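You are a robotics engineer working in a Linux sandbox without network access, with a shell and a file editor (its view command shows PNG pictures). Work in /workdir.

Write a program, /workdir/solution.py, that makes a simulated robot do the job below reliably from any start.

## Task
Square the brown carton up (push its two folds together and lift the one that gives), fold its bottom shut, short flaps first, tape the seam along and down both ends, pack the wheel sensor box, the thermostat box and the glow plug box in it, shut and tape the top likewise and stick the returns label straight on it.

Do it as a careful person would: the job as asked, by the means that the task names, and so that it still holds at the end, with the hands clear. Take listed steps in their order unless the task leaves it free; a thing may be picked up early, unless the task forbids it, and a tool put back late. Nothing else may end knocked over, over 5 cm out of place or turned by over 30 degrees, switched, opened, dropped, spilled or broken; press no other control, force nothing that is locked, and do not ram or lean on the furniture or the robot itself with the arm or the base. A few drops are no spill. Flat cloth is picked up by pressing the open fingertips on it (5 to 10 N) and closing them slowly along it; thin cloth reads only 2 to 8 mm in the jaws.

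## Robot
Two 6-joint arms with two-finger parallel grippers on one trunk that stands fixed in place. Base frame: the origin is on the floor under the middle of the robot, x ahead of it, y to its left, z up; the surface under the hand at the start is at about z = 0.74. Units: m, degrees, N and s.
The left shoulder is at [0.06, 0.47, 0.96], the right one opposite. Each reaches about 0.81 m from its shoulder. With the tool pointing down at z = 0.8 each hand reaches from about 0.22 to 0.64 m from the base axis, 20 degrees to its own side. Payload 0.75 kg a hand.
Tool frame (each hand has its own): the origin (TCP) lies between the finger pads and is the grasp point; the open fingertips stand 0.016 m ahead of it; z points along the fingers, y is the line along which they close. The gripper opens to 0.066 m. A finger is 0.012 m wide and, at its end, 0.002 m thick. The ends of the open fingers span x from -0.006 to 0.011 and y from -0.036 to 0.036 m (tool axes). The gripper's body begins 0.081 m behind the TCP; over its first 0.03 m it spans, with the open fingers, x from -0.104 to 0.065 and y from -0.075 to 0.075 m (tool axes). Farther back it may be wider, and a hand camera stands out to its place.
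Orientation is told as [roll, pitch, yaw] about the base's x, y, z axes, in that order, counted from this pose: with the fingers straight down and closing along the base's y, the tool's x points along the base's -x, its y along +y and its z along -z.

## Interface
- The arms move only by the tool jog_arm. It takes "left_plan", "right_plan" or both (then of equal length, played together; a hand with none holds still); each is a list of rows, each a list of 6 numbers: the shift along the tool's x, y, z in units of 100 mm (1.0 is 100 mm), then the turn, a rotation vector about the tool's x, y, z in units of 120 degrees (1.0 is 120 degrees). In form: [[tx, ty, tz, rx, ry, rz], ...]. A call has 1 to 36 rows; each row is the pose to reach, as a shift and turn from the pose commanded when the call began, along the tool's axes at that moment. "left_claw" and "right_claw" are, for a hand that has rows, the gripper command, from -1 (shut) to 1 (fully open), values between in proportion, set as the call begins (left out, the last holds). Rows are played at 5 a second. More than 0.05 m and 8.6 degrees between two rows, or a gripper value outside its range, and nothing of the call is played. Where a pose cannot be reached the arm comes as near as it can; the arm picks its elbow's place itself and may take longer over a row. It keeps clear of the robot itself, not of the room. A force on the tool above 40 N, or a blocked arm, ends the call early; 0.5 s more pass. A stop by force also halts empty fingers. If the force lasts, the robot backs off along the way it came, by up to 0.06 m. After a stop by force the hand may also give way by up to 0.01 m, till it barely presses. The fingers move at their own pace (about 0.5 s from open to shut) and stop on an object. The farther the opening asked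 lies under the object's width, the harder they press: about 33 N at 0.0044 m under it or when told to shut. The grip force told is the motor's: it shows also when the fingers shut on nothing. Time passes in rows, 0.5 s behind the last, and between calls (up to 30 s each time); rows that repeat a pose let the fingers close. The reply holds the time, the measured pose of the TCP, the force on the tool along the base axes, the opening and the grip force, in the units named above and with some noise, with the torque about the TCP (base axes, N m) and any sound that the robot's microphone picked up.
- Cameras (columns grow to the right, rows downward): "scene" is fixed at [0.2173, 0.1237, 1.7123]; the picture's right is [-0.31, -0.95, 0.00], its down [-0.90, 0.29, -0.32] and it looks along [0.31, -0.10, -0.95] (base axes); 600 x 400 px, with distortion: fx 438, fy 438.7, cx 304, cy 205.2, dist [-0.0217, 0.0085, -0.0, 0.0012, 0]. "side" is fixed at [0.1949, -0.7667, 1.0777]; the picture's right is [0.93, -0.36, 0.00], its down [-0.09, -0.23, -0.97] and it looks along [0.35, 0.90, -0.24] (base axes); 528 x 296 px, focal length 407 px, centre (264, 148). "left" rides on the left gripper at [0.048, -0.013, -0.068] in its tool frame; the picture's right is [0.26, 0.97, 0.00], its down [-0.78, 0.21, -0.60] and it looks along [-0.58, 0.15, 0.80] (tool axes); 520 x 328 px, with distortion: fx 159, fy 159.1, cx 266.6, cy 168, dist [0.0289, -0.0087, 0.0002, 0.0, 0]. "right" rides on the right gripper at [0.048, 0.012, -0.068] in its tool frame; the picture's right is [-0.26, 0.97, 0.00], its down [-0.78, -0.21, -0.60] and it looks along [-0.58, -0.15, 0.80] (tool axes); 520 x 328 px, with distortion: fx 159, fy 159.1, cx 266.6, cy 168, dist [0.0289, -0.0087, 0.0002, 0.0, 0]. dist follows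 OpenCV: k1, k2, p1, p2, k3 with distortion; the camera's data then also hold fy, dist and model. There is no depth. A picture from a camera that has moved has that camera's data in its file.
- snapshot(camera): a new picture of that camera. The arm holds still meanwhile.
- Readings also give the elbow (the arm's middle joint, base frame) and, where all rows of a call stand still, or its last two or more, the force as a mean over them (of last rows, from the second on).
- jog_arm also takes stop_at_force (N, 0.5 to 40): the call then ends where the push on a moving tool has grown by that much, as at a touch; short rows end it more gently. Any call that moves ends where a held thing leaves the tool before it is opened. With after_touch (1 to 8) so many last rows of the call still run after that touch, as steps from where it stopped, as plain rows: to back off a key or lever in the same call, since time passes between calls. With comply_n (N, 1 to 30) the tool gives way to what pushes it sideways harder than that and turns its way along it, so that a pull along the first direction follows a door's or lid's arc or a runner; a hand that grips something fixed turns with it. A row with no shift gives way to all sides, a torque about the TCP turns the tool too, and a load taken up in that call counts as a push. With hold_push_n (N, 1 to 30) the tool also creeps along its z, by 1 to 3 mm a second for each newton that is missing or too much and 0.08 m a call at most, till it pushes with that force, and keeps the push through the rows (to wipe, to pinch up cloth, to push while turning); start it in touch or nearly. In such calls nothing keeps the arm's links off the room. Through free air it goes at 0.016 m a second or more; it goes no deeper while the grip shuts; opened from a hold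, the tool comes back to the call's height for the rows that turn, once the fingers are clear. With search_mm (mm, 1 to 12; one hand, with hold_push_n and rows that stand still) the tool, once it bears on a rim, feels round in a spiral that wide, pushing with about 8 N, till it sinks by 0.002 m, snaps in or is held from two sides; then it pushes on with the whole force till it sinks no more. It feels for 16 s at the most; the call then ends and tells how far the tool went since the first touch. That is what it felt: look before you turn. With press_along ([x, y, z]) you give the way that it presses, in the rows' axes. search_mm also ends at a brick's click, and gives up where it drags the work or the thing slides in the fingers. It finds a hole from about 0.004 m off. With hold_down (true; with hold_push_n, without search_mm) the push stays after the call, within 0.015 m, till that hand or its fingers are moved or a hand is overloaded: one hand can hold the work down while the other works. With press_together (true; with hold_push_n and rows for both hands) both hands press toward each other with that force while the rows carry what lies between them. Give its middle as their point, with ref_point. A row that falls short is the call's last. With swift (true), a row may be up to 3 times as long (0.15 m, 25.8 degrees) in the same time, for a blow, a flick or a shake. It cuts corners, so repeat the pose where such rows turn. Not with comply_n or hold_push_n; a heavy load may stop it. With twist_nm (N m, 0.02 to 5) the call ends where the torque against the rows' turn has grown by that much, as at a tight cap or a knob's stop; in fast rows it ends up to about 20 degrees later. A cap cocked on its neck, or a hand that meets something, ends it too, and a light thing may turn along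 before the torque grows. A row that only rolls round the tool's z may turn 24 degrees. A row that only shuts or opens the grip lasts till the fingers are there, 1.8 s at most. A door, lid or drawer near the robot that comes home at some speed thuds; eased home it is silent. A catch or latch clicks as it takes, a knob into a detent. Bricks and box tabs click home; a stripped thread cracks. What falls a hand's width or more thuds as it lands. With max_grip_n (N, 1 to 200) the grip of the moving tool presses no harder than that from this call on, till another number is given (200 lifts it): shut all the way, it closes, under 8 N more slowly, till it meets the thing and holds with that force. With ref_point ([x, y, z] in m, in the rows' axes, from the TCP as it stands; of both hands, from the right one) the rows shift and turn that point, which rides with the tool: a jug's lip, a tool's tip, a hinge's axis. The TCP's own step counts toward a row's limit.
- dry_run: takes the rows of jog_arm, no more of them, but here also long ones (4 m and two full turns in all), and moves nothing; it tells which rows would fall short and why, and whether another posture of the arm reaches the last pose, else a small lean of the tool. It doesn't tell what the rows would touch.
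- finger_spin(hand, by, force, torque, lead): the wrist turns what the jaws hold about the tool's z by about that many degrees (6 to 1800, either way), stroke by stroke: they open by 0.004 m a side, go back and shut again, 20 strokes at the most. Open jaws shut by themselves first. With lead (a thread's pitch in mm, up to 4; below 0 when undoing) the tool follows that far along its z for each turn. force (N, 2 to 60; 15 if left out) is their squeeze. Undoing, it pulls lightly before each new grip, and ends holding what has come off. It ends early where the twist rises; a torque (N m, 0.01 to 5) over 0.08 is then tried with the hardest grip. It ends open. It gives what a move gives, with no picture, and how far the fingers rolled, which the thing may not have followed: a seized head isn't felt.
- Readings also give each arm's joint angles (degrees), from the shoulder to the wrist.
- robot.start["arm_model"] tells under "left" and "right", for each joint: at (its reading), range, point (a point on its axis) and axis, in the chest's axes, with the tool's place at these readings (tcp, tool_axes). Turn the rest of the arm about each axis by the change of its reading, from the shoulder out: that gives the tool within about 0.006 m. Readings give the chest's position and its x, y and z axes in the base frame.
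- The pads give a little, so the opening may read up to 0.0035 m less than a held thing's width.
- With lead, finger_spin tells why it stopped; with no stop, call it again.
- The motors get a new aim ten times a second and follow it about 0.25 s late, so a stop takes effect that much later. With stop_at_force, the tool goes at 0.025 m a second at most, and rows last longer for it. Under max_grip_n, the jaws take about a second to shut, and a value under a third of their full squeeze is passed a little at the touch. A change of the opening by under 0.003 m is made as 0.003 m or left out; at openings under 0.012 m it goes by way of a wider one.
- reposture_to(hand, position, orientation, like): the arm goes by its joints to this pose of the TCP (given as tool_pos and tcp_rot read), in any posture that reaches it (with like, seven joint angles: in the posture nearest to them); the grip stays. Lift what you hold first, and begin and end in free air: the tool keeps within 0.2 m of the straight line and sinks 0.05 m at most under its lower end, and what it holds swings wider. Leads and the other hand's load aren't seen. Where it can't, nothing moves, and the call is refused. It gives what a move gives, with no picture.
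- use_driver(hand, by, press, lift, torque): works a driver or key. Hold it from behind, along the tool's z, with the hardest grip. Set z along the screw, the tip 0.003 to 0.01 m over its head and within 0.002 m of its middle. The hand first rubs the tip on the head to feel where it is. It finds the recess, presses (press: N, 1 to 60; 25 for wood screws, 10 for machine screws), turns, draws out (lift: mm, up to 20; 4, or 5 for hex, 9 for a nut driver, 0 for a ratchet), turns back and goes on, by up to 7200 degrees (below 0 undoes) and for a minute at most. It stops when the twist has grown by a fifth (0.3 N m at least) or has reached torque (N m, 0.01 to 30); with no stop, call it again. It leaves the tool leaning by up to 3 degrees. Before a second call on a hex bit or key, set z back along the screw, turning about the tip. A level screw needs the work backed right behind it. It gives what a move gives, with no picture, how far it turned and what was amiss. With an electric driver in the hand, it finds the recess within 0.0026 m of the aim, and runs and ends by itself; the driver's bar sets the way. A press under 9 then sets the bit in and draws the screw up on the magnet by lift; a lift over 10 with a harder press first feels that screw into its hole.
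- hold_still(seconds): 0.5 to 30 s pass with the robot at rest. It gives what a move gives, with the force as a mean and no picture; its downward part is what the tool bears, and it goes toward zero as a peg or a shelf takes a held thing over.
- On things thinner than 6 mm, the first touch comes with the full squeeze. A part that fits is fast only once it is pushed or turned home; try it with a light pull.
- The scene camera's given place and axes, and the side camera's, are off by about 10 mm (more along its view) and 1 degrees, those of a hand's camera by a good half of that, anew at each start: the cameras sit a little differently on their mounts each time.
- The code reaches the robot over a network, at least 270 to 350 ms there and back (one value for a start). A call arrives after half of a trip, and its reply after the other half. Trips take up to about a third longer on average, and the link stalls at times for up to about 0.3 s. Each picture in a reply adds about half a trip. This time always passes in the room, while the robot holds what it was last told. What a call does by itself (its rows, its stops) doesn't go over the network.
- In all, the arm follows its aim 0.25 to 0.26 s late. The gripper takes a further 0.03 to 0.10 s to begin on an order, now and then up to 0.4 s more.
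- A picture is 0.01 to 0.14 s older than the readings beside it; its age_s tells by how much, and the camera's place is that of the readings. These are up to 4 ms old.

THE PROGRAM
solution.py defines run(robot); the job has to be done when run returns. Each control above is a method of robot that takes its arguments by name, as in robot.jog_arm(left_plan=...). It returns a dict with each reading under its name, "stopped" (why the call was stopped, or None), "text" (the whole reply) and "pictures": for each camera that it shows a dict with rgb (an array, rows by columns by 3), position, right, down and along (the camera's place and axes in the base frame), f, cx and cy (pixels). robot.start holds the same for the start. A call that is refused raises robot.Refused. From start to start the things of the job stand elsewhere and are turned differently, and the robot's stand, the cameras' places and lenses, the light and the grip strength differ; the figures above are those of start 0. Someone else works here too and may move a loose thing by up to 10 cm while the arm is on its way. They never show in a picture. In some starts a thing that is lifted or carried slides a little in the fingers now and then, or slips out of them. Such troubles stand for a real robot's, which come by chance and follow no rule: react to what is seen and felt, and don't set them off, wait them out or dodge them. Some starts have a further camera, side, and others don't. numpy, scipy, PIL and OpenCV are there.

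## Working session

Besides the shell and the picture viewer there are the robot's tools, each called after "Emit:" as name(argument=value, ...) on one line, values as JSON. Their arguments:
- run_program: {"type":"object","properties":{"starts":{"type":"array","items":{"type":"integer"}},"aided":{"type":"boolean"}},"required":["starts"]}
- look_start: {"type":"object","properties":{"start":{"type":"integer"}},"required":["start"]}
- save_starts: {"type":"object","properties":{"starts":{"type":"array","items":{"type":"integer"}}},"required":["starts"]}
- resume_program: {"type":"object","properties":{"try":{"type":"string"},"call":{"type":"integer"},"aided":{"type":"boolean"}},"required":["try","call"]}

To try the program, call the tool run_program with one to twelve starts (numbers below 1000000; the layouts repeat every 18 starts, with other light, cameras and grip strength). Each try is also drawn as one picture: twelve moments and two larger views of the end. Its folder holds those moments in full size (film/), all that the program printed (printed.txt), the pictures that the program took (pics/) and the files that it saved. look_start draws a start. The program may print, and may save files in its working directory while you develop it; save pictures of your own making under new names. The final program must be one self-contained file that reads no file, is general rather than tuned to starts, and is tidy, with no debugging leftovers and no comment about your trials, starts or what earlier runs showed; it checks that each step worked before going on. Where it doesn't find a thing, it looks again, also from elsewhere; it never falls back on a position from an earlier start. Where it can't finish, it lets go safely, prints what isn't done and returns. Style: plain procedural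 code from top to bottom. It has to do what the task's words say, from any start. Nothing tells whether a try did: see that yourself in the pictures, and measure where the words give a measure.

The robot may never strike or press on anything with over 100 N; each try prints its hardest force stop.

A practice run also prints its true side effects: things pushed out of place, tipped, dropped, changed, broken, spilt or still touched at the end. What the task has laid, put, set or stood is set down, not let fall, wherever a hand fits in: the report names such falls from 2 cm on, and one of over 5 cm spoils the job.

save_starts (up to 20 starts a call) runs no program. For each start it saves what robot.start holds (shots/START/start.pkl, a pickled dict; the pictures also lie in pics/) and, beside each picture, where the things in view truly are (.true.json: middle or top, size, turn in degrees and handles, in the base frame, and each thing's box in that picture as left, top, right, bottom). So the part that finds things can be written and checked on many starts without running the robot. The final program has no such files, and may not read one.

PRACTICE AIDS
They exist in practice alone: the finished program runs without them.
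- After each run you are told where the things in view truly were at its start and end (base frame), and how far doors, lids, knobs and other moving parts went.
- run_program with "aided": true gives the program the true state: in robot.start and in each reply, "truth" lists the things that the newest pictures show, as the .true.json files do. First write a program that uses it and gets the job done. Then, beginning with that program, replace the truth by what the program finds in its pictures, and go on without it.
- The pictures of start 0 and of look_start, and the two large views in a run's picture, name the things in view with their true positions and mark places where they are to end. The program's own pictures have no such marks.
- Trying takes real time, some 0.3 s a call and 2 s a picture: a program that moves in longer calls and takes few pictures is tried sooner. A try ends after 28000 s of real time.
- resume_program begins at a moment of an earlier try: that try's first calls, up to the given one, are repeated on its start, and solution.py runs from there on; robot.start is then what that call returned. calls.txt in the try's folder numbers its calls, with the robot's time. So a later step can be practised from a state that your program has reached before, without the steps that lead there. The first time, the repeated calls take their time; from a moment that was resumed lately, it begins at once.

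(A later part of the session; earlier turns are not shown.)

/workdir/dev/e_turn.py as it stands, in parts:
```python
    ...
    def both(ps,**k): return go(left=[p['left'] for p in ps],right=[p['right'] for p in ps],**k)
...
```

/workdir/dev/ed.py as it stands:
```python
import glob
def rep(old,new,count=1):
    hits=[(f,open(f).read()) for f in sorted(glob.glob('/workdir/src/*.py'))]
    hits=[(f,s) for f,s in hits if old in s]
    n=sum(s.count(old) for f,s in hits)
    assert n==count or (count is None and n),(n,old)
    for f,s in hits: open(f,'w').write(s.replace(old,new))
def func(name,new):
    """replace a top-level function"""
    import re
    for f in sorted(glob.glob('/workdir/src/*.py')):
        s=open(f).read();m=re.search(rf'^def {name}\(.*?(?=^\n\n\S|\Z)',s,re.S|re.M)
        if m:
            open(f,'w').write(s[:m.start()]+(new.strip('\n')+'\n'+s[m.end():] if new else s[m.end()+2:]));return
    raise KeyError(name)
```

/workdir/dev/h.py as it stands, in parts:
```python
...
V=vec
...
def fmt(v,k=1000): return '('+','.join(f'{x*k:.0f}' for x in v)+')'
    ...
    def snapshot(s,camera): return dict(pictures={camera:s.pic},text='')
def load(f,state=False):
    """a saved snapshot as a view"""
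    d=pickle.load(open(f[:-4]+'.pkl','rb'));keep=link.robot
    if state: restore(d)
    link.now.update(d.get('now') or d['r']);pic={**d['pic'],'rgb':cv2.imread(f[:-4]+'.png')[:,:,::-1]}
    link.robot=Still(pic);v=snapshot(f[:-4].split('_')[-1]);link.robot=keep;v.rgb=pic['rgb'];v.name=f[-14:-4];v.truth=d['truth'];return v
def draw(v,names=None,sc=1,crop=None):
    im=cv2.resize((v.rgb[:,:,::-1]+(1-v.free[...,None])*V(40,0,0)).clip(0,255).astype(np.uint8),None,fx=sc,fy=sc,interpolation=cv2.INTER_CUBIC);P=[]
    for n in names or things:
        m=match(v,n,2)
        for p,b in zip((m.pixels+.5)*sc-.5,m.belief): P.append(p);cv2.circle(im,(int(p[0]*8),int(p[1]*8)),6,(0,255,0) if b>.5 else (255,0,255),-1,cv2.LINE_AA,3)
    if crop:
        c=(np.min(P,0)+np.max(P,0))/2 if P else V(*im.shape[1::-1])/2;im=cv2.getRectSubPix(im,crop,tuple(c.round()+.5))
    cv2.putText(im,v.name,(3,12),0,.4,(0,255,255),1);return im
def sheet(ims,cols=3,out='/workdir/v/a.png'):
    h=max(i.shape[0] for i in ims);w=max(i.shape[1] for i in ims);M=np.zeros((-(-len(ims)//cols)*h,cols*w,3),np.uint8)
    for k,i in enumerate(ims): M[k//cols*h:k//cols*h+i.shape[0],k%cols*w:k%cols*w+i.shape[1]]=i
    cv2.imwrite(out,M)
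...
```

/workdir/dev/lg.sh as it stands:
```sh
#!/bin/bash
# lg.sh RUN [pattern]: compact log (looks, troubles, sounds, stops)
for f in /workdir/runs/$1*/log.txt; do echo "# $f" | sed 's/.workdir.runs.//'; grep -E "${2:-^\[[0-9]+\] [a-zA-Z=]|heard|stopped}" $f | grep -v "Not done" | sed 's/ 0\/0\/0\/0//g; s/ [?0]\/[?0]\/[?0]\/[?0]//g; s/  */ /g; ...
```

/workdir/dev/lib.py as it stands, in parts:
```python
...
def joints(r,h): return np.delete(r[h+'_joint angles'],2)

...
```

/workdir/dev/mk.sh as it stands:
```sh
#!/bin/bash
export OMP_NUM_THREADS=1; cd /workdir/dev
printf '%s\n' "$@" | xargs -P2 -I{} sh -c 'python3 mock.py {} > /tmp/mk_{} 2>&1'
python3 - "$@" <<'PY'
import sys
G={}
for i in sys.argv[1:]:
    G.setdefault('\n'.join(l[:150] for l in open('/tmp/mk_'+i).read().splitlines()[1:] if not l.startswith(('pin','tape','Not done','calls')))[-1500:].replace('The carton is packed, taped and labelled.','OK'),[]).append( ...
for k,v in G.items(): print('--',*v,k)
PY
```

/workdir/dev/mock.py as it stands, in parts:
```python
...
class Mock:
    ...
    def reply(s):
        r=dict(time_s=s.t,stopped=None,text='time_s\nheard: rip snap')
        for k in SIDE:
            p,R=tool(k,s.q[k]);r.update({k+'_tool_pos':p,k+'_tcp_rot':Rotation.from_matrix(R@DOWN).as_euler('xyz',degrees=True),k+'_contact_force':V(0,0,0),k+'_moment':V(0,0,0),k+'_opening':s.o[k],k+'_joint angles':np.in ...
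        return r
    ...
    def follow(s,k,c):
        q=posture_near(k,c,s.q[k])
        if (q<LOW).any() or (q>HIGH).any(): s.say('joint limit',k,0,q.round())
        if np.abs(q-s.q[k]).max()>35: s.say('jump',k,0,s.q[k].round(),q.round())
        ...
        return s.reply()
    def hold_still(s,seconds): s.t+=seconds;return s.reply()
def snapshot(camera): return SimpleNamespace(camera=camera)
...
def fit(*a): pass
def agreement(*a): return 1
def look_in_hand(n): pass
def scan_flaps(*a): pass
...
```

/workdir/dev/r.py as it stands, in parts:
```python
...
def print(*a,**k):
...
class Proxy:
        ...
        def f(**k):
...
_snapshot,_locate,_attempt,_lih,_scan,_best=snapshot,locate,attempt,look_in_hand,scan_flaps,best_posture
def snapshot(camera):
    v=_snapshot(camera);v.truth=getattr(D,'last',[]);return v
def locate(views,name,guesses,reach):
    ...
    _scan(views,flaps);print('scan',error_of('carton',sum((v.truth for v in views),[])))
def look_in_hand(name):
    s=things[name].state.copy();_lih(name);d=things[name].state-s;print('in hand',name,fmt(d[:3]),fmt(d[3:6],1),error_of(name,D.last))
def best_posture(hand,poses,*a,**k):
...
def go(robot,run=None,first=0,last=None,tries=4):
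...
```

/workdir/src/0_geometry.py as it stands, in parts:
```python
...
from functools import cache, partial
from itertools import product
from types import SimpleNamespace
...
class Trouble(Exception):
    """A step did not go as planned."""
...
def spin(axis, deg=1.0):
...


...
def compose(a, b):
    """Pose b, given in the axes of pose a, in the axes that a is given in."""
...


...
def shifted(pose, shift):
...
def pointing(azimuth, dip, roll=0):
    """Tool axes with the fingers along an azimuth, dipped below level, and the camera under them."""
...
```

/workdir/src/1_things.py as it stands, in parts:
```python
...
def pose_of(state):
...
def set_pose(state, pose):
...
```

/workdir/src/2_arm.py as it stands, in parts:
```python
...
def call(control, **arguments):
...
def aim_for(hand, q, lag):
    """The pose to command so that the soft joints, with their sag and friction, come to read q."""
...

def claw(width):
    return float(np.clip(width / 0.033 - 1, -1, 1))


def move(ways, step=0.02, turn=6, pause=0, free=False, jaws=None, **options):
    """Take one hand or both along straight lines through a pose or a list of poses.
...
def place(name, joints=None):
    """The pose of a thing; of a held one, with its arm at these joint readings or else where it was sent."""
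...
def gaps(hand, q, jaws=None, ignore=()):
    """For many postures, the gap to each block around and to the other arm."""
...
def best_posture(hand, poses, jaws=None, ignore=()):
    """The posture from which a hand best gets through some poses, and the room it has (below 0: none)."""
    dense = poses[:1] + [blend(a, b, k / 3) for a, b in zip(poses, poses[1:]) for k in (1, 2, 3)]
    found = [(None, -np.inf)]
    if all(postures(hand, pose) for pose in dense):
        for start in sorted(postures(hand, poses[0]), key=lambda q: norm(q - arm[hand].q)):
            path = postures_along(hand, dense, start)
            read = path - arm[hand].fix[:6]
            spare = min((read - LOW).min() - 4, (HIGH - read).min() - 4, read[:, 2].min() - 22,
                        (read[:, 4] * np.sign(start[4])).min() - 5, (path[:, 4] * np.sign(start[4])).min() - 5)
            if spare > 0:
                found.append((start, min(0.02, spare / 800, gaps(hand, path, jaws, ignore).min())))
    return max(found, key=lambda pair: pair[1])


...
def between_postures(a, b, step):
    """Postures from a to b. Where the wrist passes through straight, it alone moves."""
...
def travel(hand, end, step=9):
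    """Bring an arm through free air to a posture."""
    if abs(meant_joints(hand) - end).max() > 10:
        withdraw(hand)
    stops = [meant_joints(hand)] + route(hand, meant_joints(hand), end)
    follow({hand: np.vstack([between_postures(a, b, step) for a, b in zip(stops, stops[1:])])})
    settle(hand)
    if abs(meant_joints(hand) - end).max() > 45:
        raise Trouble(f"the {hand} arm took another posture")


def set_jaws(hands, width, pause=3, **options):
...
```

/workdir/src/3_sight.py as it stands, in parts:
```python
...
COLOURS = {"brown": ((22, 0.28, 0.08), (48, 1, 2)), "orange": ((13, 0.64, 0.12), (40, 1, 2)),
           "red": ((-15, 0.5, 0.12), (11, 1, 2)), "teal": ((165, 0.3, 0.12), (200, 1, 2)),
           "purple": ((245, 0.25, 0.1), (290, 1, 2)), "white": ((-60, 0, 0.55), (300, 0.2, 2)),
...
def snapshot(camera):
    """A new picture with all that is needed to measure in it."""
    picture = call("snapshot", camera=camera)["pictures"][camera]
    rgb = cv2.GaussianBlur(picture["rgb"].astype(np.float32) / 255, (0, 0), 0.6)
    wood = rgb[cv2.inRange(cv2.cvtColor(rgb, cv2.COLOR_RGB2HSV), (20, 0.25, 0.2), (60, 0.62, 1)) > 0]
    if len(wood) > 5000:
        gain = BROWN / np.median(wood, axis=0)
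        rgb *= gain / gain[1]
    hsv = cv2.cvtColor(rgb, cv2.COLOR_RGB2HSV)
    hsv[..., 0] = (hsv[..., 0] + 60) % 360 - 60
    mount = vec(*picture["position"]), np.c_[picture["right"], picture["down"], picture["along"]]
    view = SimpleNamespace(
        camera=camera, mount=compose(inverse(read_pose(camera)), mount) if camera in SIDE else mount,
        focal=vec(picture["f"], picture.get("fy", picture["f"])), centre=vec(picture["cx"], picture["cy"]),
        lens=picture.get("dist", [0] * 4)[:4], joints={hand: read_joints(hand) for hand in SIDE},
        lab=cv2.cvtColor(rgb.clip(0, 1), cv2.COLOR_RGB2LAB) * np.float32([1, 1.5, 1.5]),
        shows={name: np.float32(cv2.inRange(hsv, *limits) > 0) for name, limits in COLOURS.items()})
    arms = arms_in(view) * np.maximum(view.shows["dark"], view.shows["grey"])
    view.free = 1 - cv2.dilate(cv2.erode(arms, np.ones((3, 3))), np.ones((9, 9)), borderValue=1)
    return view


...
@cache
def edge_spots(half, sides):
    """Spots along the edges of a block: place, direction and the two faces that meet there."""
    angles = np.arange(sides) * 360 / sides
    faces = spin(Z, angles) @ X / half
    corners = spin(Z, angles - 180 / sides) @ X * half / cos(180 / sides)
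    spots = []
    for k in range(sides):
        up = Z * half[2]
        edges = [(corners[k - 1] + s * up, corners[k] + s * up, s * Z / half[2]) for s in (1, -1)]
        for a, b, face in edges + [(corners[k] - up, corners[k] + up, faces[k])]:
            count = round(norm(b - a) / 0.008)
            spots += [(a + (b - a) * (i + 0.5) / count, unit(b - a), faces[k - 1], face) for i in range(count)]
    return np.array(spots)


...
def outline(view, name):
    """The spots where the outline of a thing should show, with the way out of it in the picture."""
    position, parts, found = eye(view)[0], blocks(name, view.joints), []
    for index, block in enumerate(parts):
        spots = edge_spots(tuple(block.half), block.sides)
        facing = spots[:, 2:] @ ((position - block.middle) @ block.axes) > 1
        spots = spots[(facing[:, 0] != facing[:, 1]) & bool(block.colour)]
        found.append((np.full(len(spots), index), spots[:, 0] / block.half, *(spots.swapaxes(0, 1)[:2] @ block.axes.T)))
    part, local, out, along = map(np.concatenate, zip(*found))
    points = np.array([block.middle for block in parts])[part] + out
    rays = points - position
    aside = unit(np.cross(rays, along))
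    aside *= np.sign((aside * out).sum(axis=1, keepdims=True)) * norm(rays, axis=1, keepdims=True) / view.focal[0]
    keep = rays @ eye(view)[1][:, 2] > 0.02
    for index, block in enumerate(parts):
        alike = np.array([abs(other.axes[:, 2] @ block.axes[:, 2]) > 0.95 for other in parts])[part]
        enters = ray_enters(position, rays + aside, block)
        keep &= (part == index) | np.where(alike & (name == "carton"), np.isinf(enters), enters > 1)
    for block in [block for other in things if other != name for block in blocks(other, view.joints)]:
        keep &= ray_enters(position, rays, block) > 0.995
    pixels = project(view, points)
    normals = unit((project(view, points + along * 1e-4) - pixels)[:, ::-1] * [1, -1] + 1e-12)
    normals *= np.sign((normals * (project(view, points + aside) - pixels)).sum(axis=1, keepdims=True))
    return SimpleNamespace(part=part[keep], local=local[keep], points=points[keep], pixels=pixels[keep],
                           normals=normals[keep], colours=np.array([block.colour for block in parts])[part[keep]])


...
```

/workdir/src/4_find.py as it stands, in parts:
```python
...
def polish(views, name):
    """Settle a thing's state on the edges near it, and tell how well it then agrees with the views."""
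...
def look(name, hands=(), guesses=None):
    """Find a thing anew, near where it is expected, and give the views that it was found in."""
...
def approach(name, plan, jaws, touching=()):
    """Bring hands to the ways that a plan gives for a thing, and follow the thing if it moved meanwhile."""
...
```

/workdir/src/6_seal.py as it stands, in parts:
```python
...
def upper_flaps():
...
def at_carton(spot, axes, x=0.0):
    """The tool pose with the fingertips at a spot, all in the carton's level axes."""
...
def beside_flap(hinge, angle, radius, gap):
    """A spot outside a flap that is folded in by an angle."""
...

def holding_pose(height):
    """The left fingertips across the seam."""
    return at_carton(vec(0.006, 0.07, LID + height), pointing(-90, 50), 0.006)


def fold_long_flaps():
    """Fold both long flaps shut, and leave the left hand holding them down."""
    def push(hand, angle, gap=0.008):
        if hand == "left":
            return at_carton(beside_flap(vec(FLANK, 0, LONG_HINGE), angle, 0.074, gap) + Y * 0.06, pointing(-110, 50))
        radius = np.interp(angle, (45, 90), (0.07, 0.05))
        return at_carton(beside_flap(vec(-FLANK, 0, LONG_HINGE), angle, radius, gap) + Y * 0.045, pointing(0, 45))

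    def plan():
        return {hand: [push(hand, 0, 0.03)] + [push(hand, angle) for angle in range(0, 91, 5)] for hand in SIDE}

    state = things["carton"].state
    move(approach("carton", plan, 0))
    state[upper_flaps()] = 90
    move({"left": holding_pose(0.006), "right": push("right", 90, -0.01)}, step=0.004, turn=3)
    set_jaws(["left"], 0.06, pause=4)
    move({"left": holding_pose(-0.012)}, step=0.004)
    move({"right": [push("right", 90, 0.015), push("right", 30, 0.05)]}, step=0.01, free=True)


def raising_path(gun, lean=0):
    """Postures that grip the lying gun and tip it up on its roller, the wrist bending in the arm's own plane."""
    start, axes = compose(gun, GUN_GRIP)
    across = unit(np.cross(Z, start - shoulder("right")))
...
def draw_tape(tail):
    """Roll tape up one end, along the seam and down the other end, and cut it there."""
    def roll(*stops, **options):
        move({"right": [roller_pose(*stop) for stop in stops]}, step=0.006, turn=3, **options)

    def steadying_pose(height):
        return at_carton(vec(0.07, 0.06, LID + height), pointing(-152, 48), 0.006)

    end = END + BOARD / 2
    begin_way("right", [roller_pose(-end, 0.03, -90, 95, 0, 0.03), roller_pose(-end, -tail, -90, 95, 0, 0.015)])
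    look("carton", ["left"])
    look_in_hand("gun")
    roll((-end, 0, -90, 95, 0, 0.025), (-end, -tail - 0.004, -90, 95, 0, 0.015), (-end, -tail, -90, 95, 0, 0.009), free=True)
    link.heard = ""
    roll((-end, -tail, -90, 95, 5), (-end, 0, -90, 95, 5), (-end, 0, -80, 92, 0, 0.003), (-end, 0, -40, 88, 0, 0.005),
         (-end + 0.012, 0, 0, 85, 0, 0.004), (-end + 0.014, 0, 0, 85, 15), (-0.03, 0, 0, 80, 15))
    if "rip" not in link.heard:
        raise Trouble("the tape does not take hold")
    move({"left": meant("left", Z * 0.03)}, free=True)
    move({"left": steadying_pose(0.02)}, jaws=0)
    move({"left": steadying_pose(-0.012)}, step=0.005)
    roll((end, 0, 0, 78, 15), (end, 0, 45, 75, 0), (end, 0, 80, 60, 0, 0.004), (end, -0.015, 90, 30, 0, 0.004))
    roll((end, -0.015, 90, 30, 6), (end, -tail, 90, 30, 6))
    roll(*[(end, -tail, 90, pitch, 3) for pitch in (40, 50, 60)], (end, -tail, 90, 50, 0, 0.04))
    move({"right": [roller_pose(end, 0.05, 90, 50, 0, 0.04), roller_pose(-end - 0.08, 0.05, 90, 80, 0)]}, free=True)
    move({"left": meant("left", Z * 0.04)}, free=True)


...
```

Emit:
resume_program(try="068_start0", call=54)

```text
start 0: the program ran to its end; ended at 219 s after 176 calls; force stops 0; side effects: none; picture: runs/070_start0/film.png
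truly, at the start (base frame, m): brown carton middle [0.48, 0.065, 0.742], turned -90.0 degrees; wheel sensor box middle [0.374, 0.247, 0.758], turned -176.0 degrees; brown carton inside top [0.435, 0.065, 0.828], turned -90.0 degrees; thermostat box middle [0.511, 0.342, 0.76], turned -53.0 degrees; glow plug box middle [0.623, 0.282, 0.754], turned 59.0 degrees; returns label middle [0.405, -0.33, 0.815], turned -90.0 degrees; brown carton back bottom flap middle [0.386, -0.105, 0.752], turned to 0.0 degrees (shut 90.0, open 0.0); brown carton right bottom flap middle [0.39, -0.14, 0.745], turned to -0.0 degrees (shut 90.0, open 0.0); brown carton front bottom flap middle [0.386, 0.065, 0.742], turned to 0.0 degrees (shut 90.0, open 0.0); brown carton back wall middle [0.48, -0.105, 0.752], turned to 178.0 degrees (shut 90.0, open 0.0); brown carton left bottom flap middle [0.39, 0.1, 0.749], turned to 0.0 degrees (shut 90.0, open 0.0); brown carton left wall middle [0.48, 0.1, 0.749], turned to 2.0 degrees (shut 90.0, open 0.0); brown carton back top flap middle [0.574, -0.105, 0.752], turned to 0.0 degrees (shut 90.0, open 0.0); brown carton right top flap middle [0.57, -0.14, 0.745], turned to -0.0 degrees (shut 90.0, open 0.0); brown carton front top flap middle [0.574, 0.065, 0.742], turned to 0.0 degrees (shut 90.0, open 0.0); brown carton left top flap middle [0.57, 0.1, 0.749], turned to 0.0 degrees (shut 90.0, open 0.0)
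truly, at the end (base frame, m): brown carton middle [0.495, 0.102, 0.742], turned -95.0 degrees; wheel sensor box middle [0.376, 0.259, 0.758], turned -176.0 degrees; brown carton inside top [0.451, 0.106, 0.828], turned -95.0 degrees; thermostat box middle [0.511, 0.342, 0.76], turned -53.0 degrees; glow plug box middle [0.623, 0.282, 0.754], turned 59.0 degrees; returns label middle [0.405, -0.33, 0.815], turned -90.0 degrees; brown carton back wall middle [0.481, -0.067, 0.752], turned to 178.0 degrees (shut 90.0, open 0.0); brown carton back bottom flap middle [0.387, -0.059, 0.752], turned to 0.0 degrees (shut 90.0, open 0.0); brown carton right bottom flap middle [0.388, -0.095, 0.745], turned to -0.0 degrees (shut 90.0, open 0.0); brown carton right top flap middle [0.567, -0.11, 0.745], turned to -0.0 degrees (shut 90.0, open 0.0); brown carton back top flap middle [0.574, -0.076, 0.752], turned to 0.0 degrees (shut 90.0, open 0.0); brown carton front bottom flap middle [0.402, 0.11, 0.742], turned to 0.1 degrees (shut 90.0, open 0.0); brown carton left bottom flap middle [0.409, 0.145, 0.749], turned to 0.0 degrees (shut 90.0, open 0.0); brown carton left wall middle [0.499, 0.137, 0.749], turned to 2.0 degrees (shut 90.0, open 0.0); brown carton front top flap middle [0.589, 0.094, 0.742], turned to 0.0 degrees (shut 90.0, open 0.0); label feeder middle [0.431, -0.33, 0.777], turned -90.0 degrees
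truly, parts that move: brown carton back bottom flap turns from 90 (shut) to 0 (open) degrees: 0 at the start, 0 to 0 on the way, 0 at the end; brown carton right bottom flap turns from 90 (shut) to 0 (open) degrees: -0 at the start, -0 to -0 on the way, -0 at the end; brown carton front bottom flap turns from 90 (shut) to 0 (open) degrees: 0 at the start, 0 to 0.1 on the way, 0.1 at the end; brown carton back wall turns from 90 (shut) to 0 (open) degrees: 178 at the start, 178 to 178 on the way, 178 at the end; brown carton left bottom flap turns from 90 (shut) to 0 (open) degrees: 0 at the start, 0 to 0 on the way, 0 at the end; brown carton left wall turns from 90 (shut) to 0 (open) degrees: 2 at the start, 2 to 2 on the way, 2 at the end; brown carton back top flap turns from 90 (shut) to 0 (open) degrees: 0 at the start, 0 to 0 on the way, 0 at the end; brown carton right top flap turns from 90 (shut) to 0 (open) degrees: -0 at the start, -0 to -0 on the way, -0 at the end
```

```bash
cd /workdir && cat runs/070_start0/log.txt | cut -c1-900
```

```text
[43] one .................................
[43] two .........................
[43] one .................................
[43] two .........................
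[43] one .................................
[43] two .........................
[43] every row is in reach
[44]   .  lF=(6,-5,-3) o=0.0
[45]   . 
[45] [ 53.5052  18.7097 110.0778  26.9652  -9.3114  35.2468] [ 53.5078  19.0148 110.0639  25.1085  -8.6979  36.935 ] 1.6000000000000227
```

```bash
cd /workdir/dev && python3 - <<'EOF'
from ed import *
rep('''def claw(width):''','''def swing(hand, path):
    """Follow postures with one arm. Rows cannot take the wrist through straight, so there it goes by its joints."""
    path = [q for q in path[:-1] if abs(q - arm[hand].fix[:6])[4] > 4] + [path[-1]]
    for side, part in groupby(path, key=lambda q: q[4] > arm[hand].fix[4]):
        part = list(part)
        if side != (arm[hand].q[4] > 0):
            q = part[0] - arm[hand].fix[:6]
            position, axes = aim_for(hand, q, arm[hand].lag)
            call("reposture_to", hand=hand, position=position.tolist(), like=np.insert(q, 2, 0).tolist(),
                 orientation=Rotation.from_matrix(axes @ DOWN).as_euler("xyz", degrees=True).tolist())
            arm[hand].q, arm[hand].aim = q, (position, axes)
        follow({hand: part})


def claw(width):''')
rep("from itertools import product","from itertools import groupby, product")
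rep('''    follow({hand: np.vstack([between_postures(a, b, step) for a, b in zip(stops, stops[1:])])})''','''    swing(hand, np.vstack([between_postures(a, b, step) for a, b in zip(stops, stops[1:])]))''')
import re
s=open('/workdir/src/6_seal.py').read();s=re.sub(r'follow\(\{"right": (path\[.*?\])\}\)',r'swing("right", \1)',s);open('/workdir/src/6_seal.py','w').write(s)
rep("min(0.02, spare / 800, gaps(hand, path, jaws, ignore).min())","min(0.012, spare / 400, gaps(hand, path, jaws, ignore).min())")
EOF
python3 - <<'EOF'
s=open('mock.py').read()
s=s.replace("    def hold_still(","""    def reposture_to(s,hand,position,orientation,like):
        s.cmd[hand]=(V(*position),Rotation.from_euler('xyz',orientation,degrees=True).as_matrix()@DOWN);s.q[hand]=np.delete(like,2);s.follow(hand,s.cmd[hand]);s.t+=2;return s.reply()
    def hold_still(""");open('mock.py','w').write(s)
EOF
./mk.sh 0 11
cat > /workdir/solution.py <<'EOF'
exec(open('/workdir/dev/r.py').read())
def run(robot): go(robot,'066',1,tries=1)
EOF
```

```text
-- 0 11 OK
```

Emit:
resume_program(try="066_start0", call=43, aided=true)

```text
start 0: the program ran to its end; ended at 421 s after 117 calls; force stops 0; side effects: none; picture: runs/071_start0/film.png
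truly, at the start (base frame, m): brown carton middle [0.48, 0.065, 0.742], turned -90.0 degrees; wheel sensor box middle [0.374, 0.247, 0.758], turned -176.0 degrees; brown carton inside top [0.435, 0.065, 0.828], turned -90.0 degrees; thermostat box middle [0.511, 0.342, 0.76], turned -53.0 degrees; glow plug box middle [0.623, 0.282, 0.754], turned 59.0 degrees; returns label middle [0.405, -0.33, 0.815], turned -90.0 degrees; brown carton back bottom flap middle [0.386, -0.105, 0.752], turned to 0.0 degrees (shut 90.0, open 0.0); brown carton right bottom flap middle [0.39, -0.14, 0.745], turned to -0.0 degrees (shut 90.0, open 0.0); brown carton front bottom flap middle [0.386, 0.065, 0.742], turned to 0.0 degrees (shut 90.0, open 0.0); brown carton back wall middle [0.48, -0.105, 0.752], turned to 178.0 degrees (shut 90.0, open 0.0); brown carton left bottom flap middle [0.39, 0.1, 0.749], turned to 0.0 degrees (shut 90.0, open 0.0); brown carton left wall middle [0.48, 0.1, 0.749], turned to 2.0 degrees (shut 90.0, open 0.0); brown carton back top flap middle [0.574, -0.105, 0.752], turned to 0.0 degrees (shut 90.0, open 0.0); brown carton right top flap middle [0.57, -0.14, 0.745], turned to -0.0 degrees (shut 90.0, open 0.0); brown carton front top flap middle [0.574, 0.065, 0.742], turned to 0.0 degrees (shut 90.0, open 0.0); brown carton left top flap middle [0.57, 0.1, 0.749], turned to 0.0 degrees (shut 90.0, open 0.0)
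truly, at the end (base frame, m): brown carton middle [0.364, -0.113, 0.876], turned -47.0 degrees; wheel sensor box middle [0.376, 0.286, 0.758], turned -173.0 degrees; brown carton inside top [0.427, -0.054, 0.921], turned -47.0 degrees; thermostat box middle [0.511, 0.342, 0.76], turned -53.0 degrees; glow plug box middle [0.625, 0.299, 0.754], turned 59.0 degrees; returns label middle [0.405, -0.33, 0.815], turned -90.0 degrees; brown carton left bottom flap middle [0.374, 0.002, 0.921], turned to 92.7 degrees (shut 90.0, open 0.0); red tape gun middle [0.626, -0.398, 0.769], turned -97.0 degrees; brown carton back bottom flap middle [0.468, -0.02, 0.953], turned to 52.5 degrees (shut 90.0, open 0.0); brown carton front bottom flap middle [0.389, -0.09, 0.954], turned to 51.3 degrees (shut 90.0, open 0.0); brown carton left wall middle [0.345, 0.034, 0.876], turned to 88.7 degrees (shut 90.0, open 0.0); brown carton back wall middle [0.493, 0.003, 0.876], turned to 91.3 degrees (shut 90.0, open 0.0); brown carton right bottom flap middle [0.483, -0.112, 0.923], turned to 89.4 degrees (shut 90.0, open 0.0); label feeder middle [0.431, -0.33, 0.777], turned -90.0 degrees; brown carton left top flap middle [0.346, 0.033, 0.786], turned to 1.3 degrees (shut 90.0, open 0.0); brown carton right wall middle [0.512, -0.144, 0.876], turned to 88.7 degrees (shut 90.0, open 0.0)
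truly, parts that move: brown carton back bottom flap turns from 90 (shut) to 0 (open) degrees: 0 at the start, -1.2 to 88.9 on the way, 52.5 at the end; brown carton right bottom flap turns from 90 (shut) to 0 (open) degrees: -0 at the start, -0.5 to 147.2 on the way, 89.4 at the end; brown carton front bottom flap turns from 90 (shut) to 0 (open) degrees: 0 at the start, -0.4 to 90.4 on the way, 51.3 at the end; brown carton back wall turns from 90 (shut) to 0 (open) degrees: 178 at the start, 46.4 to 178 on the way, 91.3 at the end; brown carton left bottom flap turns from 90 (shut) to 0 (open) degrees: 0 at the start, -0.2 to 152.5 on the way, 92.7 at the end; brown carton left wall turns from 90 (shut) to 0 (open) degrees: 2 at the start, 2 to 133.6 on the way, 88.7 at the end; brown carton back top flap turns from 90 (shut) to 0 (open) degrees: 0 at the start, -2.4 to 0.5 on the way, -1.1 at the end; brown carton right top flap turns from 90 (shut) to 0 (open) degrees: -0 at the start, -0 to -0 on the way, -0 at the end
[150] Trouble while shutting and taping the bottom: the gun is not seen in the hand.
[160] Not done: shutting and taping the bottom, turning the carton over, packing the wheel sensor box, packing the glow plug box, packing the ther
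```

```bash
cd /workdir && dev/lg.sh 071
```

```text
# 071_start0/log.txt
[44] carton s 0.92 (476,-19,747) 0 90 0 2 |
[51] carton slr 0.88 (475,-19,747) 0 90 0 2 | true (480,-20,747) 0 90 0 2
[53] carton s 0.90 (482,18,747) 0 90 -5 2 | true (486,18,747) 0 90 -5 2
[62] carton slr 0.89 (482,19,747) 0 90 -5 2 | true (486,18,747) 0 90 -5 2
[67] pin -0.5 3.0
[76] carton slr 0.75 (500,106,829) 0 90 -3 90 1/1/0/0 0/0/0/-1 | true (504,104,829) 0 90 -3 90 1/1/-1/0 ?/0/-1/?
[76] == cp 2 t=208
[77] carton s 0.88 (500,106,829) 0 90 -3 90 1/2/0/0 1/1/0/-1 | true (504,104,829) 0 90 -3 90 1/1/-1/0 ?/0/-1/?
[87] carton slr 0.73 (500,105,829) 0 90 -3 91 1/1/0/0 0/1/3/-1 | true (504,104,829) 0 90 -3 90 1/1/-1/0 1/0/-1/?
[96] carton slr 0.65 (408,-1,877) 0 180 0 90 1/0/-1/-2 1/0/0/-2 | true (412,-1,876) 0 180 0 89 0/0/-1/0 1/0/0/?
[103] carton slr 0.67 (408,-1,877) 0 180 0 90 0/0/-1/-2 1/0/0/-2 | true (412,-1,876) 0 180 0 89 0/0/-1/0 1/0/?/0
[112] carton slr 0.61 (434,-50,877) 0 180 37 90 0/0/0/-2 1/-1/0/-1 | true (438,-50,876) 0 180 37 90 0/0/-1/0 1/0/?/0
[112] == cp 3 t=294
[113] carton s 0.68 (434,-49,877) 0 180 36 90 -1/0/0/-2 1/-1/0/-1 | true (438,-50,876) 0 180 37 90 0/0/-1/0 1/0/?/0
[120] carton slr 0.72 (433,-49,877) 0 180 37 90 -1/-1/1/-2 1/-1/-1/-1 | true (438,-50,876) 0 180 37 90 0/0/-1/0 1/0/0/?
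[126] carton slr 0.74 (433,-48,877) 0 180 40 89 93/93/0/-2 1/-1/-1/0 | true (437,-49,876) 0 180 40 88 93/90/-1/0 1/0/1/?
[126] scan (433,-48,877) 0 180 40 89 94/90/0/-2 1/-1/-1/0 | true (437,-49,876) 0 180 40 88 93/90/-1/0 1/0/1/?
[126] == cp 4 t=341
[131] carton slr 0.74 (433,-49,877) 0 180 40 89 94/90/0/-2 1/0/0/1 | true (437,-49,876) 0 180 40 88 93/90/-1/0 1/?/1/1
[140] gun sr 0.84 (621,-404,769) 83 | true-est (5,-0,0) yaw -1 tilt 0
[149] carton sl 0.87 (415,-64,877) 0 180 42 88 90/90/90/90 2/0/0/1 | true (420,-65,874) 0 179 42 88 93/90/89/86 1/?/-1/?
[150] raised at seal:191>draw_tape:146>look_in_hand:149
[150] Trouble while shutting and taping the bottom: the gun is not seen in the hand.
[160] gun sr 0.88 (621,-398,769) 83 | true-est (5,0,0) yaw -0 tilt 0
```

```bash
cd /workdir/dev && python3 - <<'EOF'
exec(open('/workdir/dev/h.py').read())
v=load('/workdir/runs/071_start0/s150_right.png',True);ims=[draw(v,['gun'])]
print(things['gun'].state,agreement([v],'gun'),[t for t in v.truth if 'gun' in t['name']])
for f in('s149_left','s148_scene'):
    w=load(f'/workdir/runs/071_start0/{f}.png');ims.append(draw(w,['gun','carton'],1 if 'left' in f else 2,(520,328)));print(agreement([w],'gun'))
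sheet(ims,2)
EOF
```

```text
[   0.182    0.033   -0.007    0.       0.    -180.   ] 0.023340937655766766 [{'name': 'red tape gun', 'centre': [0.579, -0.221, 1.096], 'size': [0.307, 0.125, 0.058], 'yaw': 160.0, 'tilt': 88, 'foot_top_z': [0.938, 1.255], 'handles': [[0.575, -0.21, 1.191]]}]
0.31199482655787125
0.4844096231460309
```

View /workdir/v/a.png

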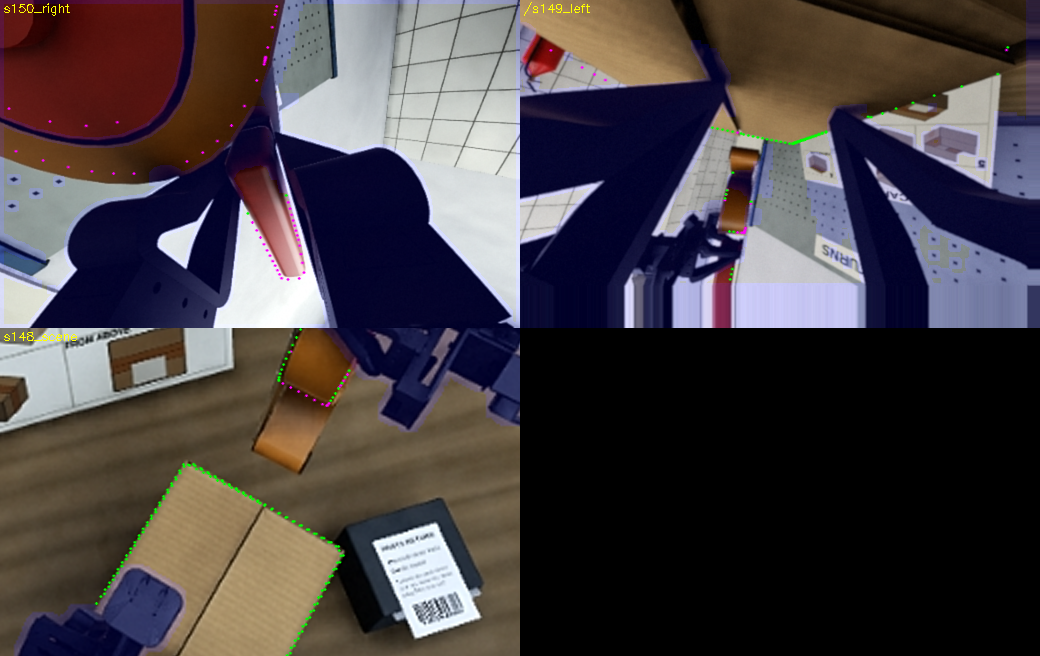

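```bash
cd /workdir/dev && python3 - <<'EOF'
from ed import *
rep('''def snapshot(camera):
    """A new picture with all that is needed to measure in it."""''','''def snapshot(camera, shrink=1):
    """A new picture with all that is needed to measure in it. Shrinking sharpens what is too near to be in focus."""''')
rep('''    rgb = cv2.GaussianBlur(picture["rgb"].astype(np.float32) / 255, (0, 0), 0.6)
''','''    rgb = cv2.resize(np.float32(picture["rgb"]) / 255, None, fx=1 / shrink, fy=1 / shrink, interpolation=cv2.INTER_AREA)
    rgb = cv2.GaussianBlur(rgb, (0, 0), 0.6)
''')
rep("if len(wood) > 5000:","if wood.size > rgb.size / 20:")
rep('''focal=vec(picture["f"], picture.get("fy", picture["f"])), centre=vec(picture["cx"], picture["cy"]),''',
'''focal=vec(picture["f"], picture.get("fy", picture["f"])) / shrink,
        centre=(vec(picture["cx"], picture["cy"]) + 0.5) / shrink - 0.5,''')
rep("np.ones((9, 9)), borderValue=1)","np.ones((1 + 8 // shrink,) * 2), borderValue=1)")
s=open('h.py').read()
s=s.replace("def load(f,state=False):","def load(f,state=False,shrink=1):").replace("v=snapshot(f[:-4].split('_')[-1]);link.robot=keep;v.rgb=pic['rgb']","v=snapshot(f[:-4].split('_')[-1],shrink);link.robot=keep;v.rgb=cv2.resize(pic['rgb'],v.lab.shape[1::-1],interpolation=cv2.INTER_AREA)");open('h.py','w').write(s)
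s=open('r.py').read().replace("def snapshot(camera):\n    v=_snapshot(camera)","def snapshot(camera,*a):\n    v=_snapshot(camera,*a)");open('r.py','w').write(s)
s=open('mock.py').read().replace("def snapshot(camera):","def snapshot(camera,*a):");open('mock.py','w').write(s)
EOF
cat > /tmp/a.py <<'EOF'
exec(open('/workdir/dev/h.py').read())
v=load('/workdir/runs/071_start0/s150_right.png',True,2);s=things['gun'].state;s0=s.copy()
def rpt():
    p,R=place('gun');print(fmt(s[:3]-s0[:3],1e4),(s-s0)[3:].round(1),round(agreement([v],'gun'),2),fmt(V(.579,-.221,1.096)-p-R@V(.1402,.05,0)),fmt(V(.575,-.21,1.191)-p-R@V(.234,.033,0)),round(.938-p[2]+.012,4))
rpt()
fit([v],['gun'],[(s,[.01,.0005,.005,.5,5,.5])],(20,12,8,4,3));rpt()
ims=[draw(v,['gun'],2),cv2.resize(np.uint8(np.dstack([v.shows['dark'],v.shows['orange'],v.shows['red']])*255),None,fx=2,fy=2)]
w=load('/workdir/runs/071_start0/s140_right.png',True);polish([w],'gun');ims.append(draw(w,['gun']))
ims.append(np.uint8((cv2.imread('/workdir/runs/071_start0/s150_right.png')/255.)**.5*255))
sheet(ims,2)
EOF
python3 /tmp/a.py
```

```text
(0,0,0) [0. 0. 0.] 0.2 (3,-1,2) (5,2,2) -0.0076
(-34,-0,-14) [-0.   0.1  0. ] 0.32 (4,1,-1) (6,4,-1) -0.011
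```

View /workdir/v/a.png

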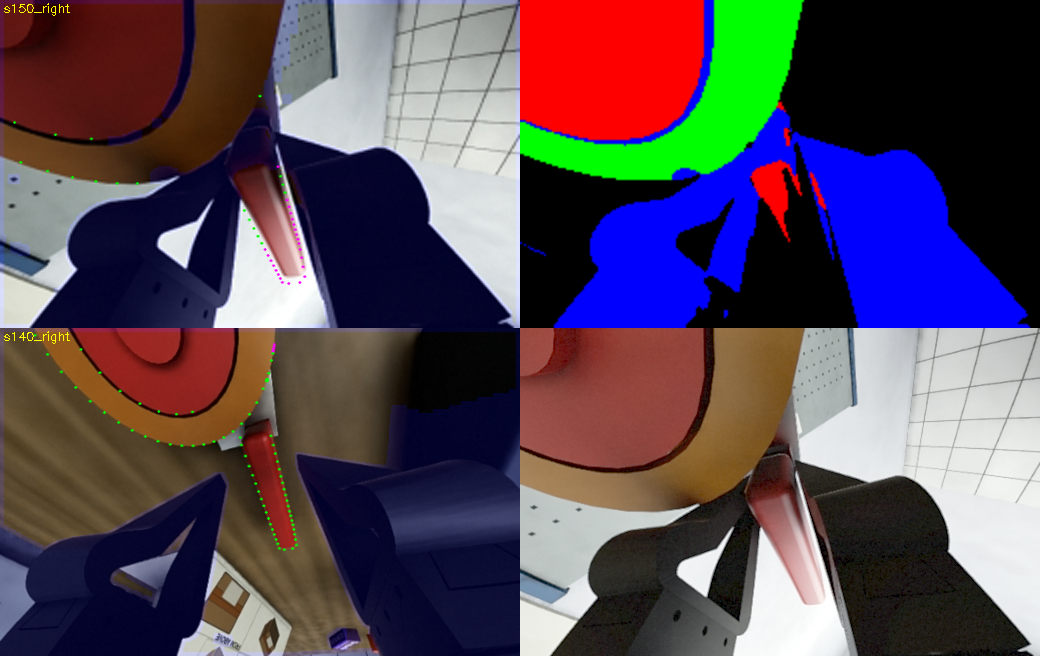

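```bash
cd /workdir/dev && python3 - <<'EOF'
from ed import *
rep("def edge_spots(half, sides):","def edge_spots(half, sides, spacing):")
rep("count = round(norm(b - a) / 0.008)","count = round(norm(b - a) / spacing)")
rep("edge_spots(tuple(block.half), block.sides)","edge_spots(tuple(block.half), block.sides, 0.008 if norm(position - block.middle) > 0.1 else 0.002)")
rep('"red": ((-15, 0.5, 0.12)','"red": ((-15, 0.2, 0.12)')
func('look_in_hand','''
def look_in_hand(name, views):
    """See how a held thing sits between the fingers, in which it may have slid."""
    state, found = things[name].state, []
    views, before = [snapshot(things[name].holder, 2), *[view for view in views if view.camera != things[name].holder]], state.copy()
    for slide in (0, -0.012, 0.012):
        state[:] = before + [slide, 0, 0, 0, 0, 0]
        fit(views, [name], [(state, [0.01, 0.0005, 0.005, 0.5, 5, 0.5])], (16, 12, 8, 4, 3))
        found.append((agreement(views, name), state.copy()))
    score, state[:] = max(found, key=lambda pair: pair[0])
    if score < 0.25:
        state[:] = before
        raise Trouble(f"the {name} is not seen in the hand")
''')
rep('''    look("carton", ["left"])
    look_in_hand("gun")''','''    look_in_hand("gun", look("carton", ["left"]))''')
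rep("look_in_hand(name)\n    way","look_in_hand(name, [])\n    way")
s=open('r.py').read().replace("def look_in_hand(name):","def look_in_hand(name,views):").replace("_lih(name);","_lih(name,views);");open('r.py','w').write(s)
s=open('mock.py').read().replace("def look_in_hand(n):","def look_in_hand(*a):");open('mock.py','w').write(s)
EOF
cat > /tmp/a.py <<'EOF'
exec(open('/workdir/dev/h.py').read())
W=[load(f'/workdir/runs/071_start0/{f}.png',True) for f in('s149_left','s148_scene')]
v=load('/workdir/runs/071_start0/s150_right.png',True,2);s=things['gun'].state;s0=s.copy()
def rpt():
    p,R=place('gun');print(fmt(s[:3]-s0[:3],1e4),(s-s0)[3:].round(1),[round(agreement([u],'gun'),2) for u in[v]+W],fmt(V(.579,-.221,1.096)-p-R@V(.1402,.05,0)),fmt(V(.575,-.21,1.191)-p-R@V(.234,.033,0)))
snapshot=lambda *a:v
for d in((0,0,0),(.015,0,6),(-.015,0,-6),(.02,.005,-8),(-.01,-.006,10),(0,0,15)):
    s[:]=s0+[d[0],0,d[1],0,d[2],0]
    try: look_in_hand('gun',W)
    except Trouble: print('T')
    rpt()
EOF
python3 /tmp/a.py; grep -n "^\[13[1-7]\]" ../runs/071_start0/log.txt | cut -c1-130; cat e_hold.py | sed -n 8,39p
```

```text
(-32,-1,-52) [-0.3 -1.8 -0. ] [np.float64(0.84), np.float64(0.3), np.float64(0.62)] (4,0,-1) (4,1,-1)
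(-31,-1,-49) [-0.3 -1.7 -0. ] [np.float64(0.84), np.float64(0.3), np.float64(0.62)] (4,0,-1) (4,1,-1)
(-29,-1,-58) [-0.2 -2.  -0. ] [np.float64(0.85), np.float64(0.31), np.float64(0.62)] (4,0,-1) (4,1,-0)
(-33,-1,-46) [-0.3 -1.7 -0. ] [np.float64(0.84), np.float64(0.32), np.float64(0.62)] (3,-0,-1) (4,1,-1)
(-24,-0,-40) [-0.1 -0.6 -0. ] [np.float64(0.78), np.float64(0.25), np.float64(0.49)] (5,1,-0) (6,3,-0)
(11,2,66) [ 0.1  6.3 -0.3] [np.float64(0.31), np.float64(0.24), np.float64(0.18)] (10,4,4) (21,13,4)
73:[131] look carton slr 0.74 (433,-49,877) 0 180 40 89 94/90/0/-2 1/0/0/1 | true (437,-49,876) 0 180 40 88 93/90/-1/0 1/?/1/1 2s
74:[132]   . seal:189>fold_long_flaps:61 lF=(2,-0,7) o=0.0 rF=(2,2,9) o=0.0
75:[133]   . seal:189>fold_long_flaps:63 lF=(6,-4,1) o=0.0 rF=(-2,-1,13) o=0.0
76:[134]   . seal:189>fold_long_flaps:64>set_jaws:332 lF=(5,-3,1) o=59.7
77:[135]   . seal:189>fold_long_flaps:65 lF=(-0,4,12) o=60.3
78:[136]   . seal:189>fold_long_flaps:66 rF=(4,6,0) o=0.0
79:[137]   . seal:190>take_gun:94>approach:103>set_jaws:332 rF=(3,4,-2) o=49.6
    def yw(t,up=0):
        T=spin(Z,t);cc=c+(V(.465,0,c[2])-c)*min(1,t/40)
        return cc+T@V(.087,.07,.124+up),T@pointing(-90,55)
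    W=[yw(0,.05),yw(0)]+[yw(t,.002) for t in range(0,91,10)]
    begin_way('left',W,.03);move({'left':W[1]},step=.01);move({'left':W[1]},jaws=0,pause=5)
    move({'left':W[2:]},step=.012);st('left')
    move({'left':yw(90)},jaws=.03,pause=3);move({'left':yw(90,.05)},free=True);snap('scene');st()
    cp('yawed')
    c,T=(V(.46,0,.876),np.eye(3)) if D.mock else upright()
    obstacles['carton']=(c,T,V(.125,.09,.137))
    def lg(a,off=0):
        o={}
        for k,s in SIDE.items():
            d=T[:,1]*s;R=T@(pointing(-20,50) if s>0 else pointing(90,45));f=Z*cos(a)-d*sin(a);n=d*cos(a)+Z*sin(a)
            o[k]=tip_at(c+T@V(-.06 if s>0 else -.05,0,.0505)+d*.087+f*(.075 if s>0 else np.interp(a,(45,90),(.07,.05)))+n*(.008+off),R)
        return o
    for k in SIDE: begin_way(k,two([lg(0,.02),lg(45),lg(90)])[k],0)
    move(two([lg(t) for t in np.arange(0,91,5)]));st(*SIDE);snap('side','scene','left')
    hold=lambda z:tip_at(c+T@V(-.07,.008,.0525+z),T@pointing(0,50),.006)
    move({'left':hold(.004)},step=.005,turn=3)
    move({'left':hold(.004)},jaws=.06,pause=4);st(*SIDE)
    move({'left':hold(-.012)},step=.004);st(*SIDE)
    move({'right':meant('right',V(0,-.06,.06))},free=True);st('left');snap('side','scene','left')
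    cp('held')
    a=V(cos(82),sin(82),0);G0=np.c_[a,np.cross(-Z,a),-Z];g0=V(.556,-.536,.769)
    W=[gun_tool(g0+Z*.05,G0),gun_tool(g0,G0)]
    begin_way('right',W,.05,('gun',));move({'right':W[1]},step=.008)
    move({'right':W[1]},jaws=0,pause=6,max_grip_n=200);st('right');snap('scene');gst()
    arm['right'].weight=3
    arm['right'].held=np.array([np.r_[(V(a,b,0)-GRIP[0])@GRIP[1],r] for a,b,r in((.12,.05,.03),(.1,.064,.058),(.005,.008,.032),(.04,.03,.035),(.25,.033,.02),(.28,.033,.02))])
    move({'right':[gun_tool(g0+Z*.04,G0),gun_tool(g0+V(-.03,0,.12),G0)]},step=.01,free=True);st('right');snap('scene','side','right');gst()
    cp('gun')
```

```bash
cd /workdir/dev && python3 - <<'EOF'
from ed import *
rep('''    for slide in (0, -0.012, 0.012):
        state[:] = before + [slide, 0, 0, 0, 0, 0]
        fit(views, [name], [(state, [0.01, 0.0005, 0.005, 0.5, 5, 0.5])], (16, 12, 8, 4, 3))''','''    for slide, tilt in product((0, -0.015, 0.015), (0, -10, 10)):
        set_pose(state, compose((X * slide, spin(Y, tilt)), pose_of(before)))
        fit(views, [name], [(state, [0.01, 0.0005, 0.015, 0.5, 5, 0.5])], (16, 12, 8, 4, 3))''')
func('holding_pose','')
func('fold_long_flaps','''
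def fold_long_flaps():
    """Fold both long flaps shut, the nearer one ahead, so that the open left hand ends up holding down both."""
    def push(hand, angle, gap=0.0):
        gap += np.interp(angle, (0, 90), (0.002, -0.003))
        if hand == "left":
            spot = beside_flap(vec(FLANK, 0, LONG_HINGE), angle, 0.063, gap) + vec(-0.024, 0.07, 0)
            return at_carton(spot, pointing(-90, 50), 0.006)
        spot = beside_flap(vec(-FLANK, 0, LONG_HINGE), min(1.5 * angle, 90), np.interp(angle, (30, 60), (0.07, 0.045)), gap + 0.004)
        return at_carton(spot + Y * 0.048, pointing(0, 45))

    def plan():
        return {hand: [shifted(push(hand, 0, 0.02), Z * 0.05), push(hand, 0, 0.02)]
                + [push(hand, angle) for angle in range(0, 91, 5)] for hand in SIDE}

    state = things["carton"].state
    set_jaws(["left"], 0.048)
    set_jaws(["right"], 0)
    move(approach("carton", plan, None))
    state[upper_flaps()] = 90
    move({"left": push("left", 90, -0.007)}, step=0.004)
    move({"right": [push("right", 90, 0.02), push("right", 20, 0.05)]}, step=0.01, free=True)
''')
EOF
./mk.sh 0
cat > /workdir/solution.py <<'EOF'
exec(open('/workdir/dev/r.py').read())
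def run(robot): go(robot,'071',4,tries=1)
EOF
```

```text
-- 0 OK
```

Emit:
resume_program(try="071_start0", call=126, aided=true)

```text
start 0: the program ran to its end; ended at 494 s after 53 calls; force stops 0; side effects: none; picture: runs/072_start0/film.png
truly, at the start (base frame, m): brown carton middle [0.48, 0.065, 0.742], turned -90.0 degrees; wheel sensor box middle [0.374, 0.247, 0.758], turned -176.0 degrees; brown carton inside top [0.435, 0.065, 0.828], turned -90.0 degrees; thermostat box middle [0.511, 0.342, 0.76], turned -53.0 degrees; glow plug box middle [0.623, 0.282, 0.754], turned 59.0 degrees; returns label middle [0.405, -0.33, 0.815], turned -90.0 degrees; brown carton back bottom flap middle [0.386, -0.105, 0.752], turned to 0.0 degrees (shut 90.0, open 0.0); brown carton right bottom flap middle [0.39, -0.14, 0.745], turned to -0.0 degrees (shut 90.0, open 0.0); brown carton front bottom flap middle [0.386, 0.065, 0.742], turned to 0.0 degrees (shut 90.0, open 0.0); brown carton back wall middle [0.48, -0.105, 0.752], turned to 178.0 degrees (shut 90.0, open 0.0); brown carton left bottom flap middle [0.39, 0.1, 0.749], turned to 0.0 degrees (shut 90.0, open 0.0); brown carton left wall middle [0.48, 0.1, 0.749], turned to 2.0 degrees (shut 90.0, open 0.0); brown carton back top flap middle [0.574, -0.105, 0.752], turned to 0.0 degrees (shut 90.0, open 0.0); brown carton right top flap middle [0.57, -0.14, 0.745], turned to -0.0 degrees (shut 90.0, open 0.0); brown carton front top flap middle [0.574, 0.065, 0.742], turned to 0.0 degrees (shut 90.0, open 0.0); brown carton left top flap middle [0.57, 0.1, 0.749], turned to 0.0 degrees (shut 90.0, open 0.0)
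truly, at the end (base frame, m): brown carton middle [0.388, -0.121, 0.876], turned -41.0 degrees; wheel sensor box middle [0.376, 0.286, 0.758], turned -173.0 degrees; brown carton inside top [0.445, -0.056, 0.921], turned -41.0 degrees; thermostat box middle [0.511, 0.342, 0.76], turned -53.0 degrees; glow plug box middle [0.625, 0.299, 0.754], turned 59.0 degrees; returns label middle [0.405, -0.33, 0.815], turned -90.0 degrees; brown carton left wall middle [0.356, 0.023, 0.876], turned to 88.1 degrees (shut 90.0, open 0.0); brown carton left bottom flap middle [0.387, -0.007, 0.921], turned to 93.0 degrees (shut 90.0, open 0.0); brown carton right wall middle [0.539, -0.138, 0.876], turned to 88.1 degrees (shut 90.0, open 0.0); brown carton right bottom flap middle [0.507, -0.109, 0.923], turned to 90.0 degrees (shut 90.0, open 0.0); brown carton left top flap middle [0.357, 0.022, 0.786], turned to 1.2 degrees (shut 90.0, open 0.0); brown carton front bottom flap middle [0.417, -0.089, 0.927], turned to 90.2 degrees (shut 90.0, open 0.0); brown carton back bottom flap middle [0.478, -0.027, 0.927], turned to 90.3 degrees (shut 90.0, open 0.0); brown carton right top flap middle [0.539, -0.138, 0.786], turned to 0.0 degrees (shut 90.0, open 0.0); brown carton back wall middle [0.507, 0.006, 0.876], turned to 91.9 degrees (shut 90.0, open 0.0); brown carton back top flap middle [0.507, 0.005, 0.783], turned to 0.3 degrees (shut 90.0, open 0.0)
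truly, parts that move: brown carton back bottom flap turns from 90 (shut) to 0 (open) degrees: 0 at the start, -1.2 to 90.3 on the way, 90.3 at the end; brown carton right bottom flap turns from 90 (shut) to 0 (open) degrees: -0 at the start, -0.5 to 147.3 on the way, 90 at the end; brown carton front bottom flap turns from 90 (shut) to 0 (open) degrees: 0 at the start, -0.4 to 90.3 on the way, 90.2 at the end; brown carton back wall turns from 90 (shut) to 0 (open) degrees: 178 at the start, 46.4 to 178 on the way, 91.9 at the end; brown carton left bottom flap turns from 90 (shut) to 0 (open) degrees: 0 at the start, -0.7 to 152.7 on the way, 93 at the end; brown carton left wall turns from 90 (shut) to 0 (open) degrees: 2 at the start, 2 to 133.6 on the way, 88.1 at the end; brown carton back top flap turns from 90 (shut) to 0 (open) degrees: 0 at the start, -3.5 to 0.5 on the way, 0.3 at the end; brown carton right top flap turns from 90 (shut) to 0 (open) degrees: -0 at the start, -0 to -0 on the way, 0 at the end
[178] Trouble while shutting and taping the bottom: the tape does not lie all along the seam and down both ends.
[179] Not done: shutting and taping the bottom, turning the carton over, packing the wheel sensor box, packing the glow plug box, packing the ther
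```

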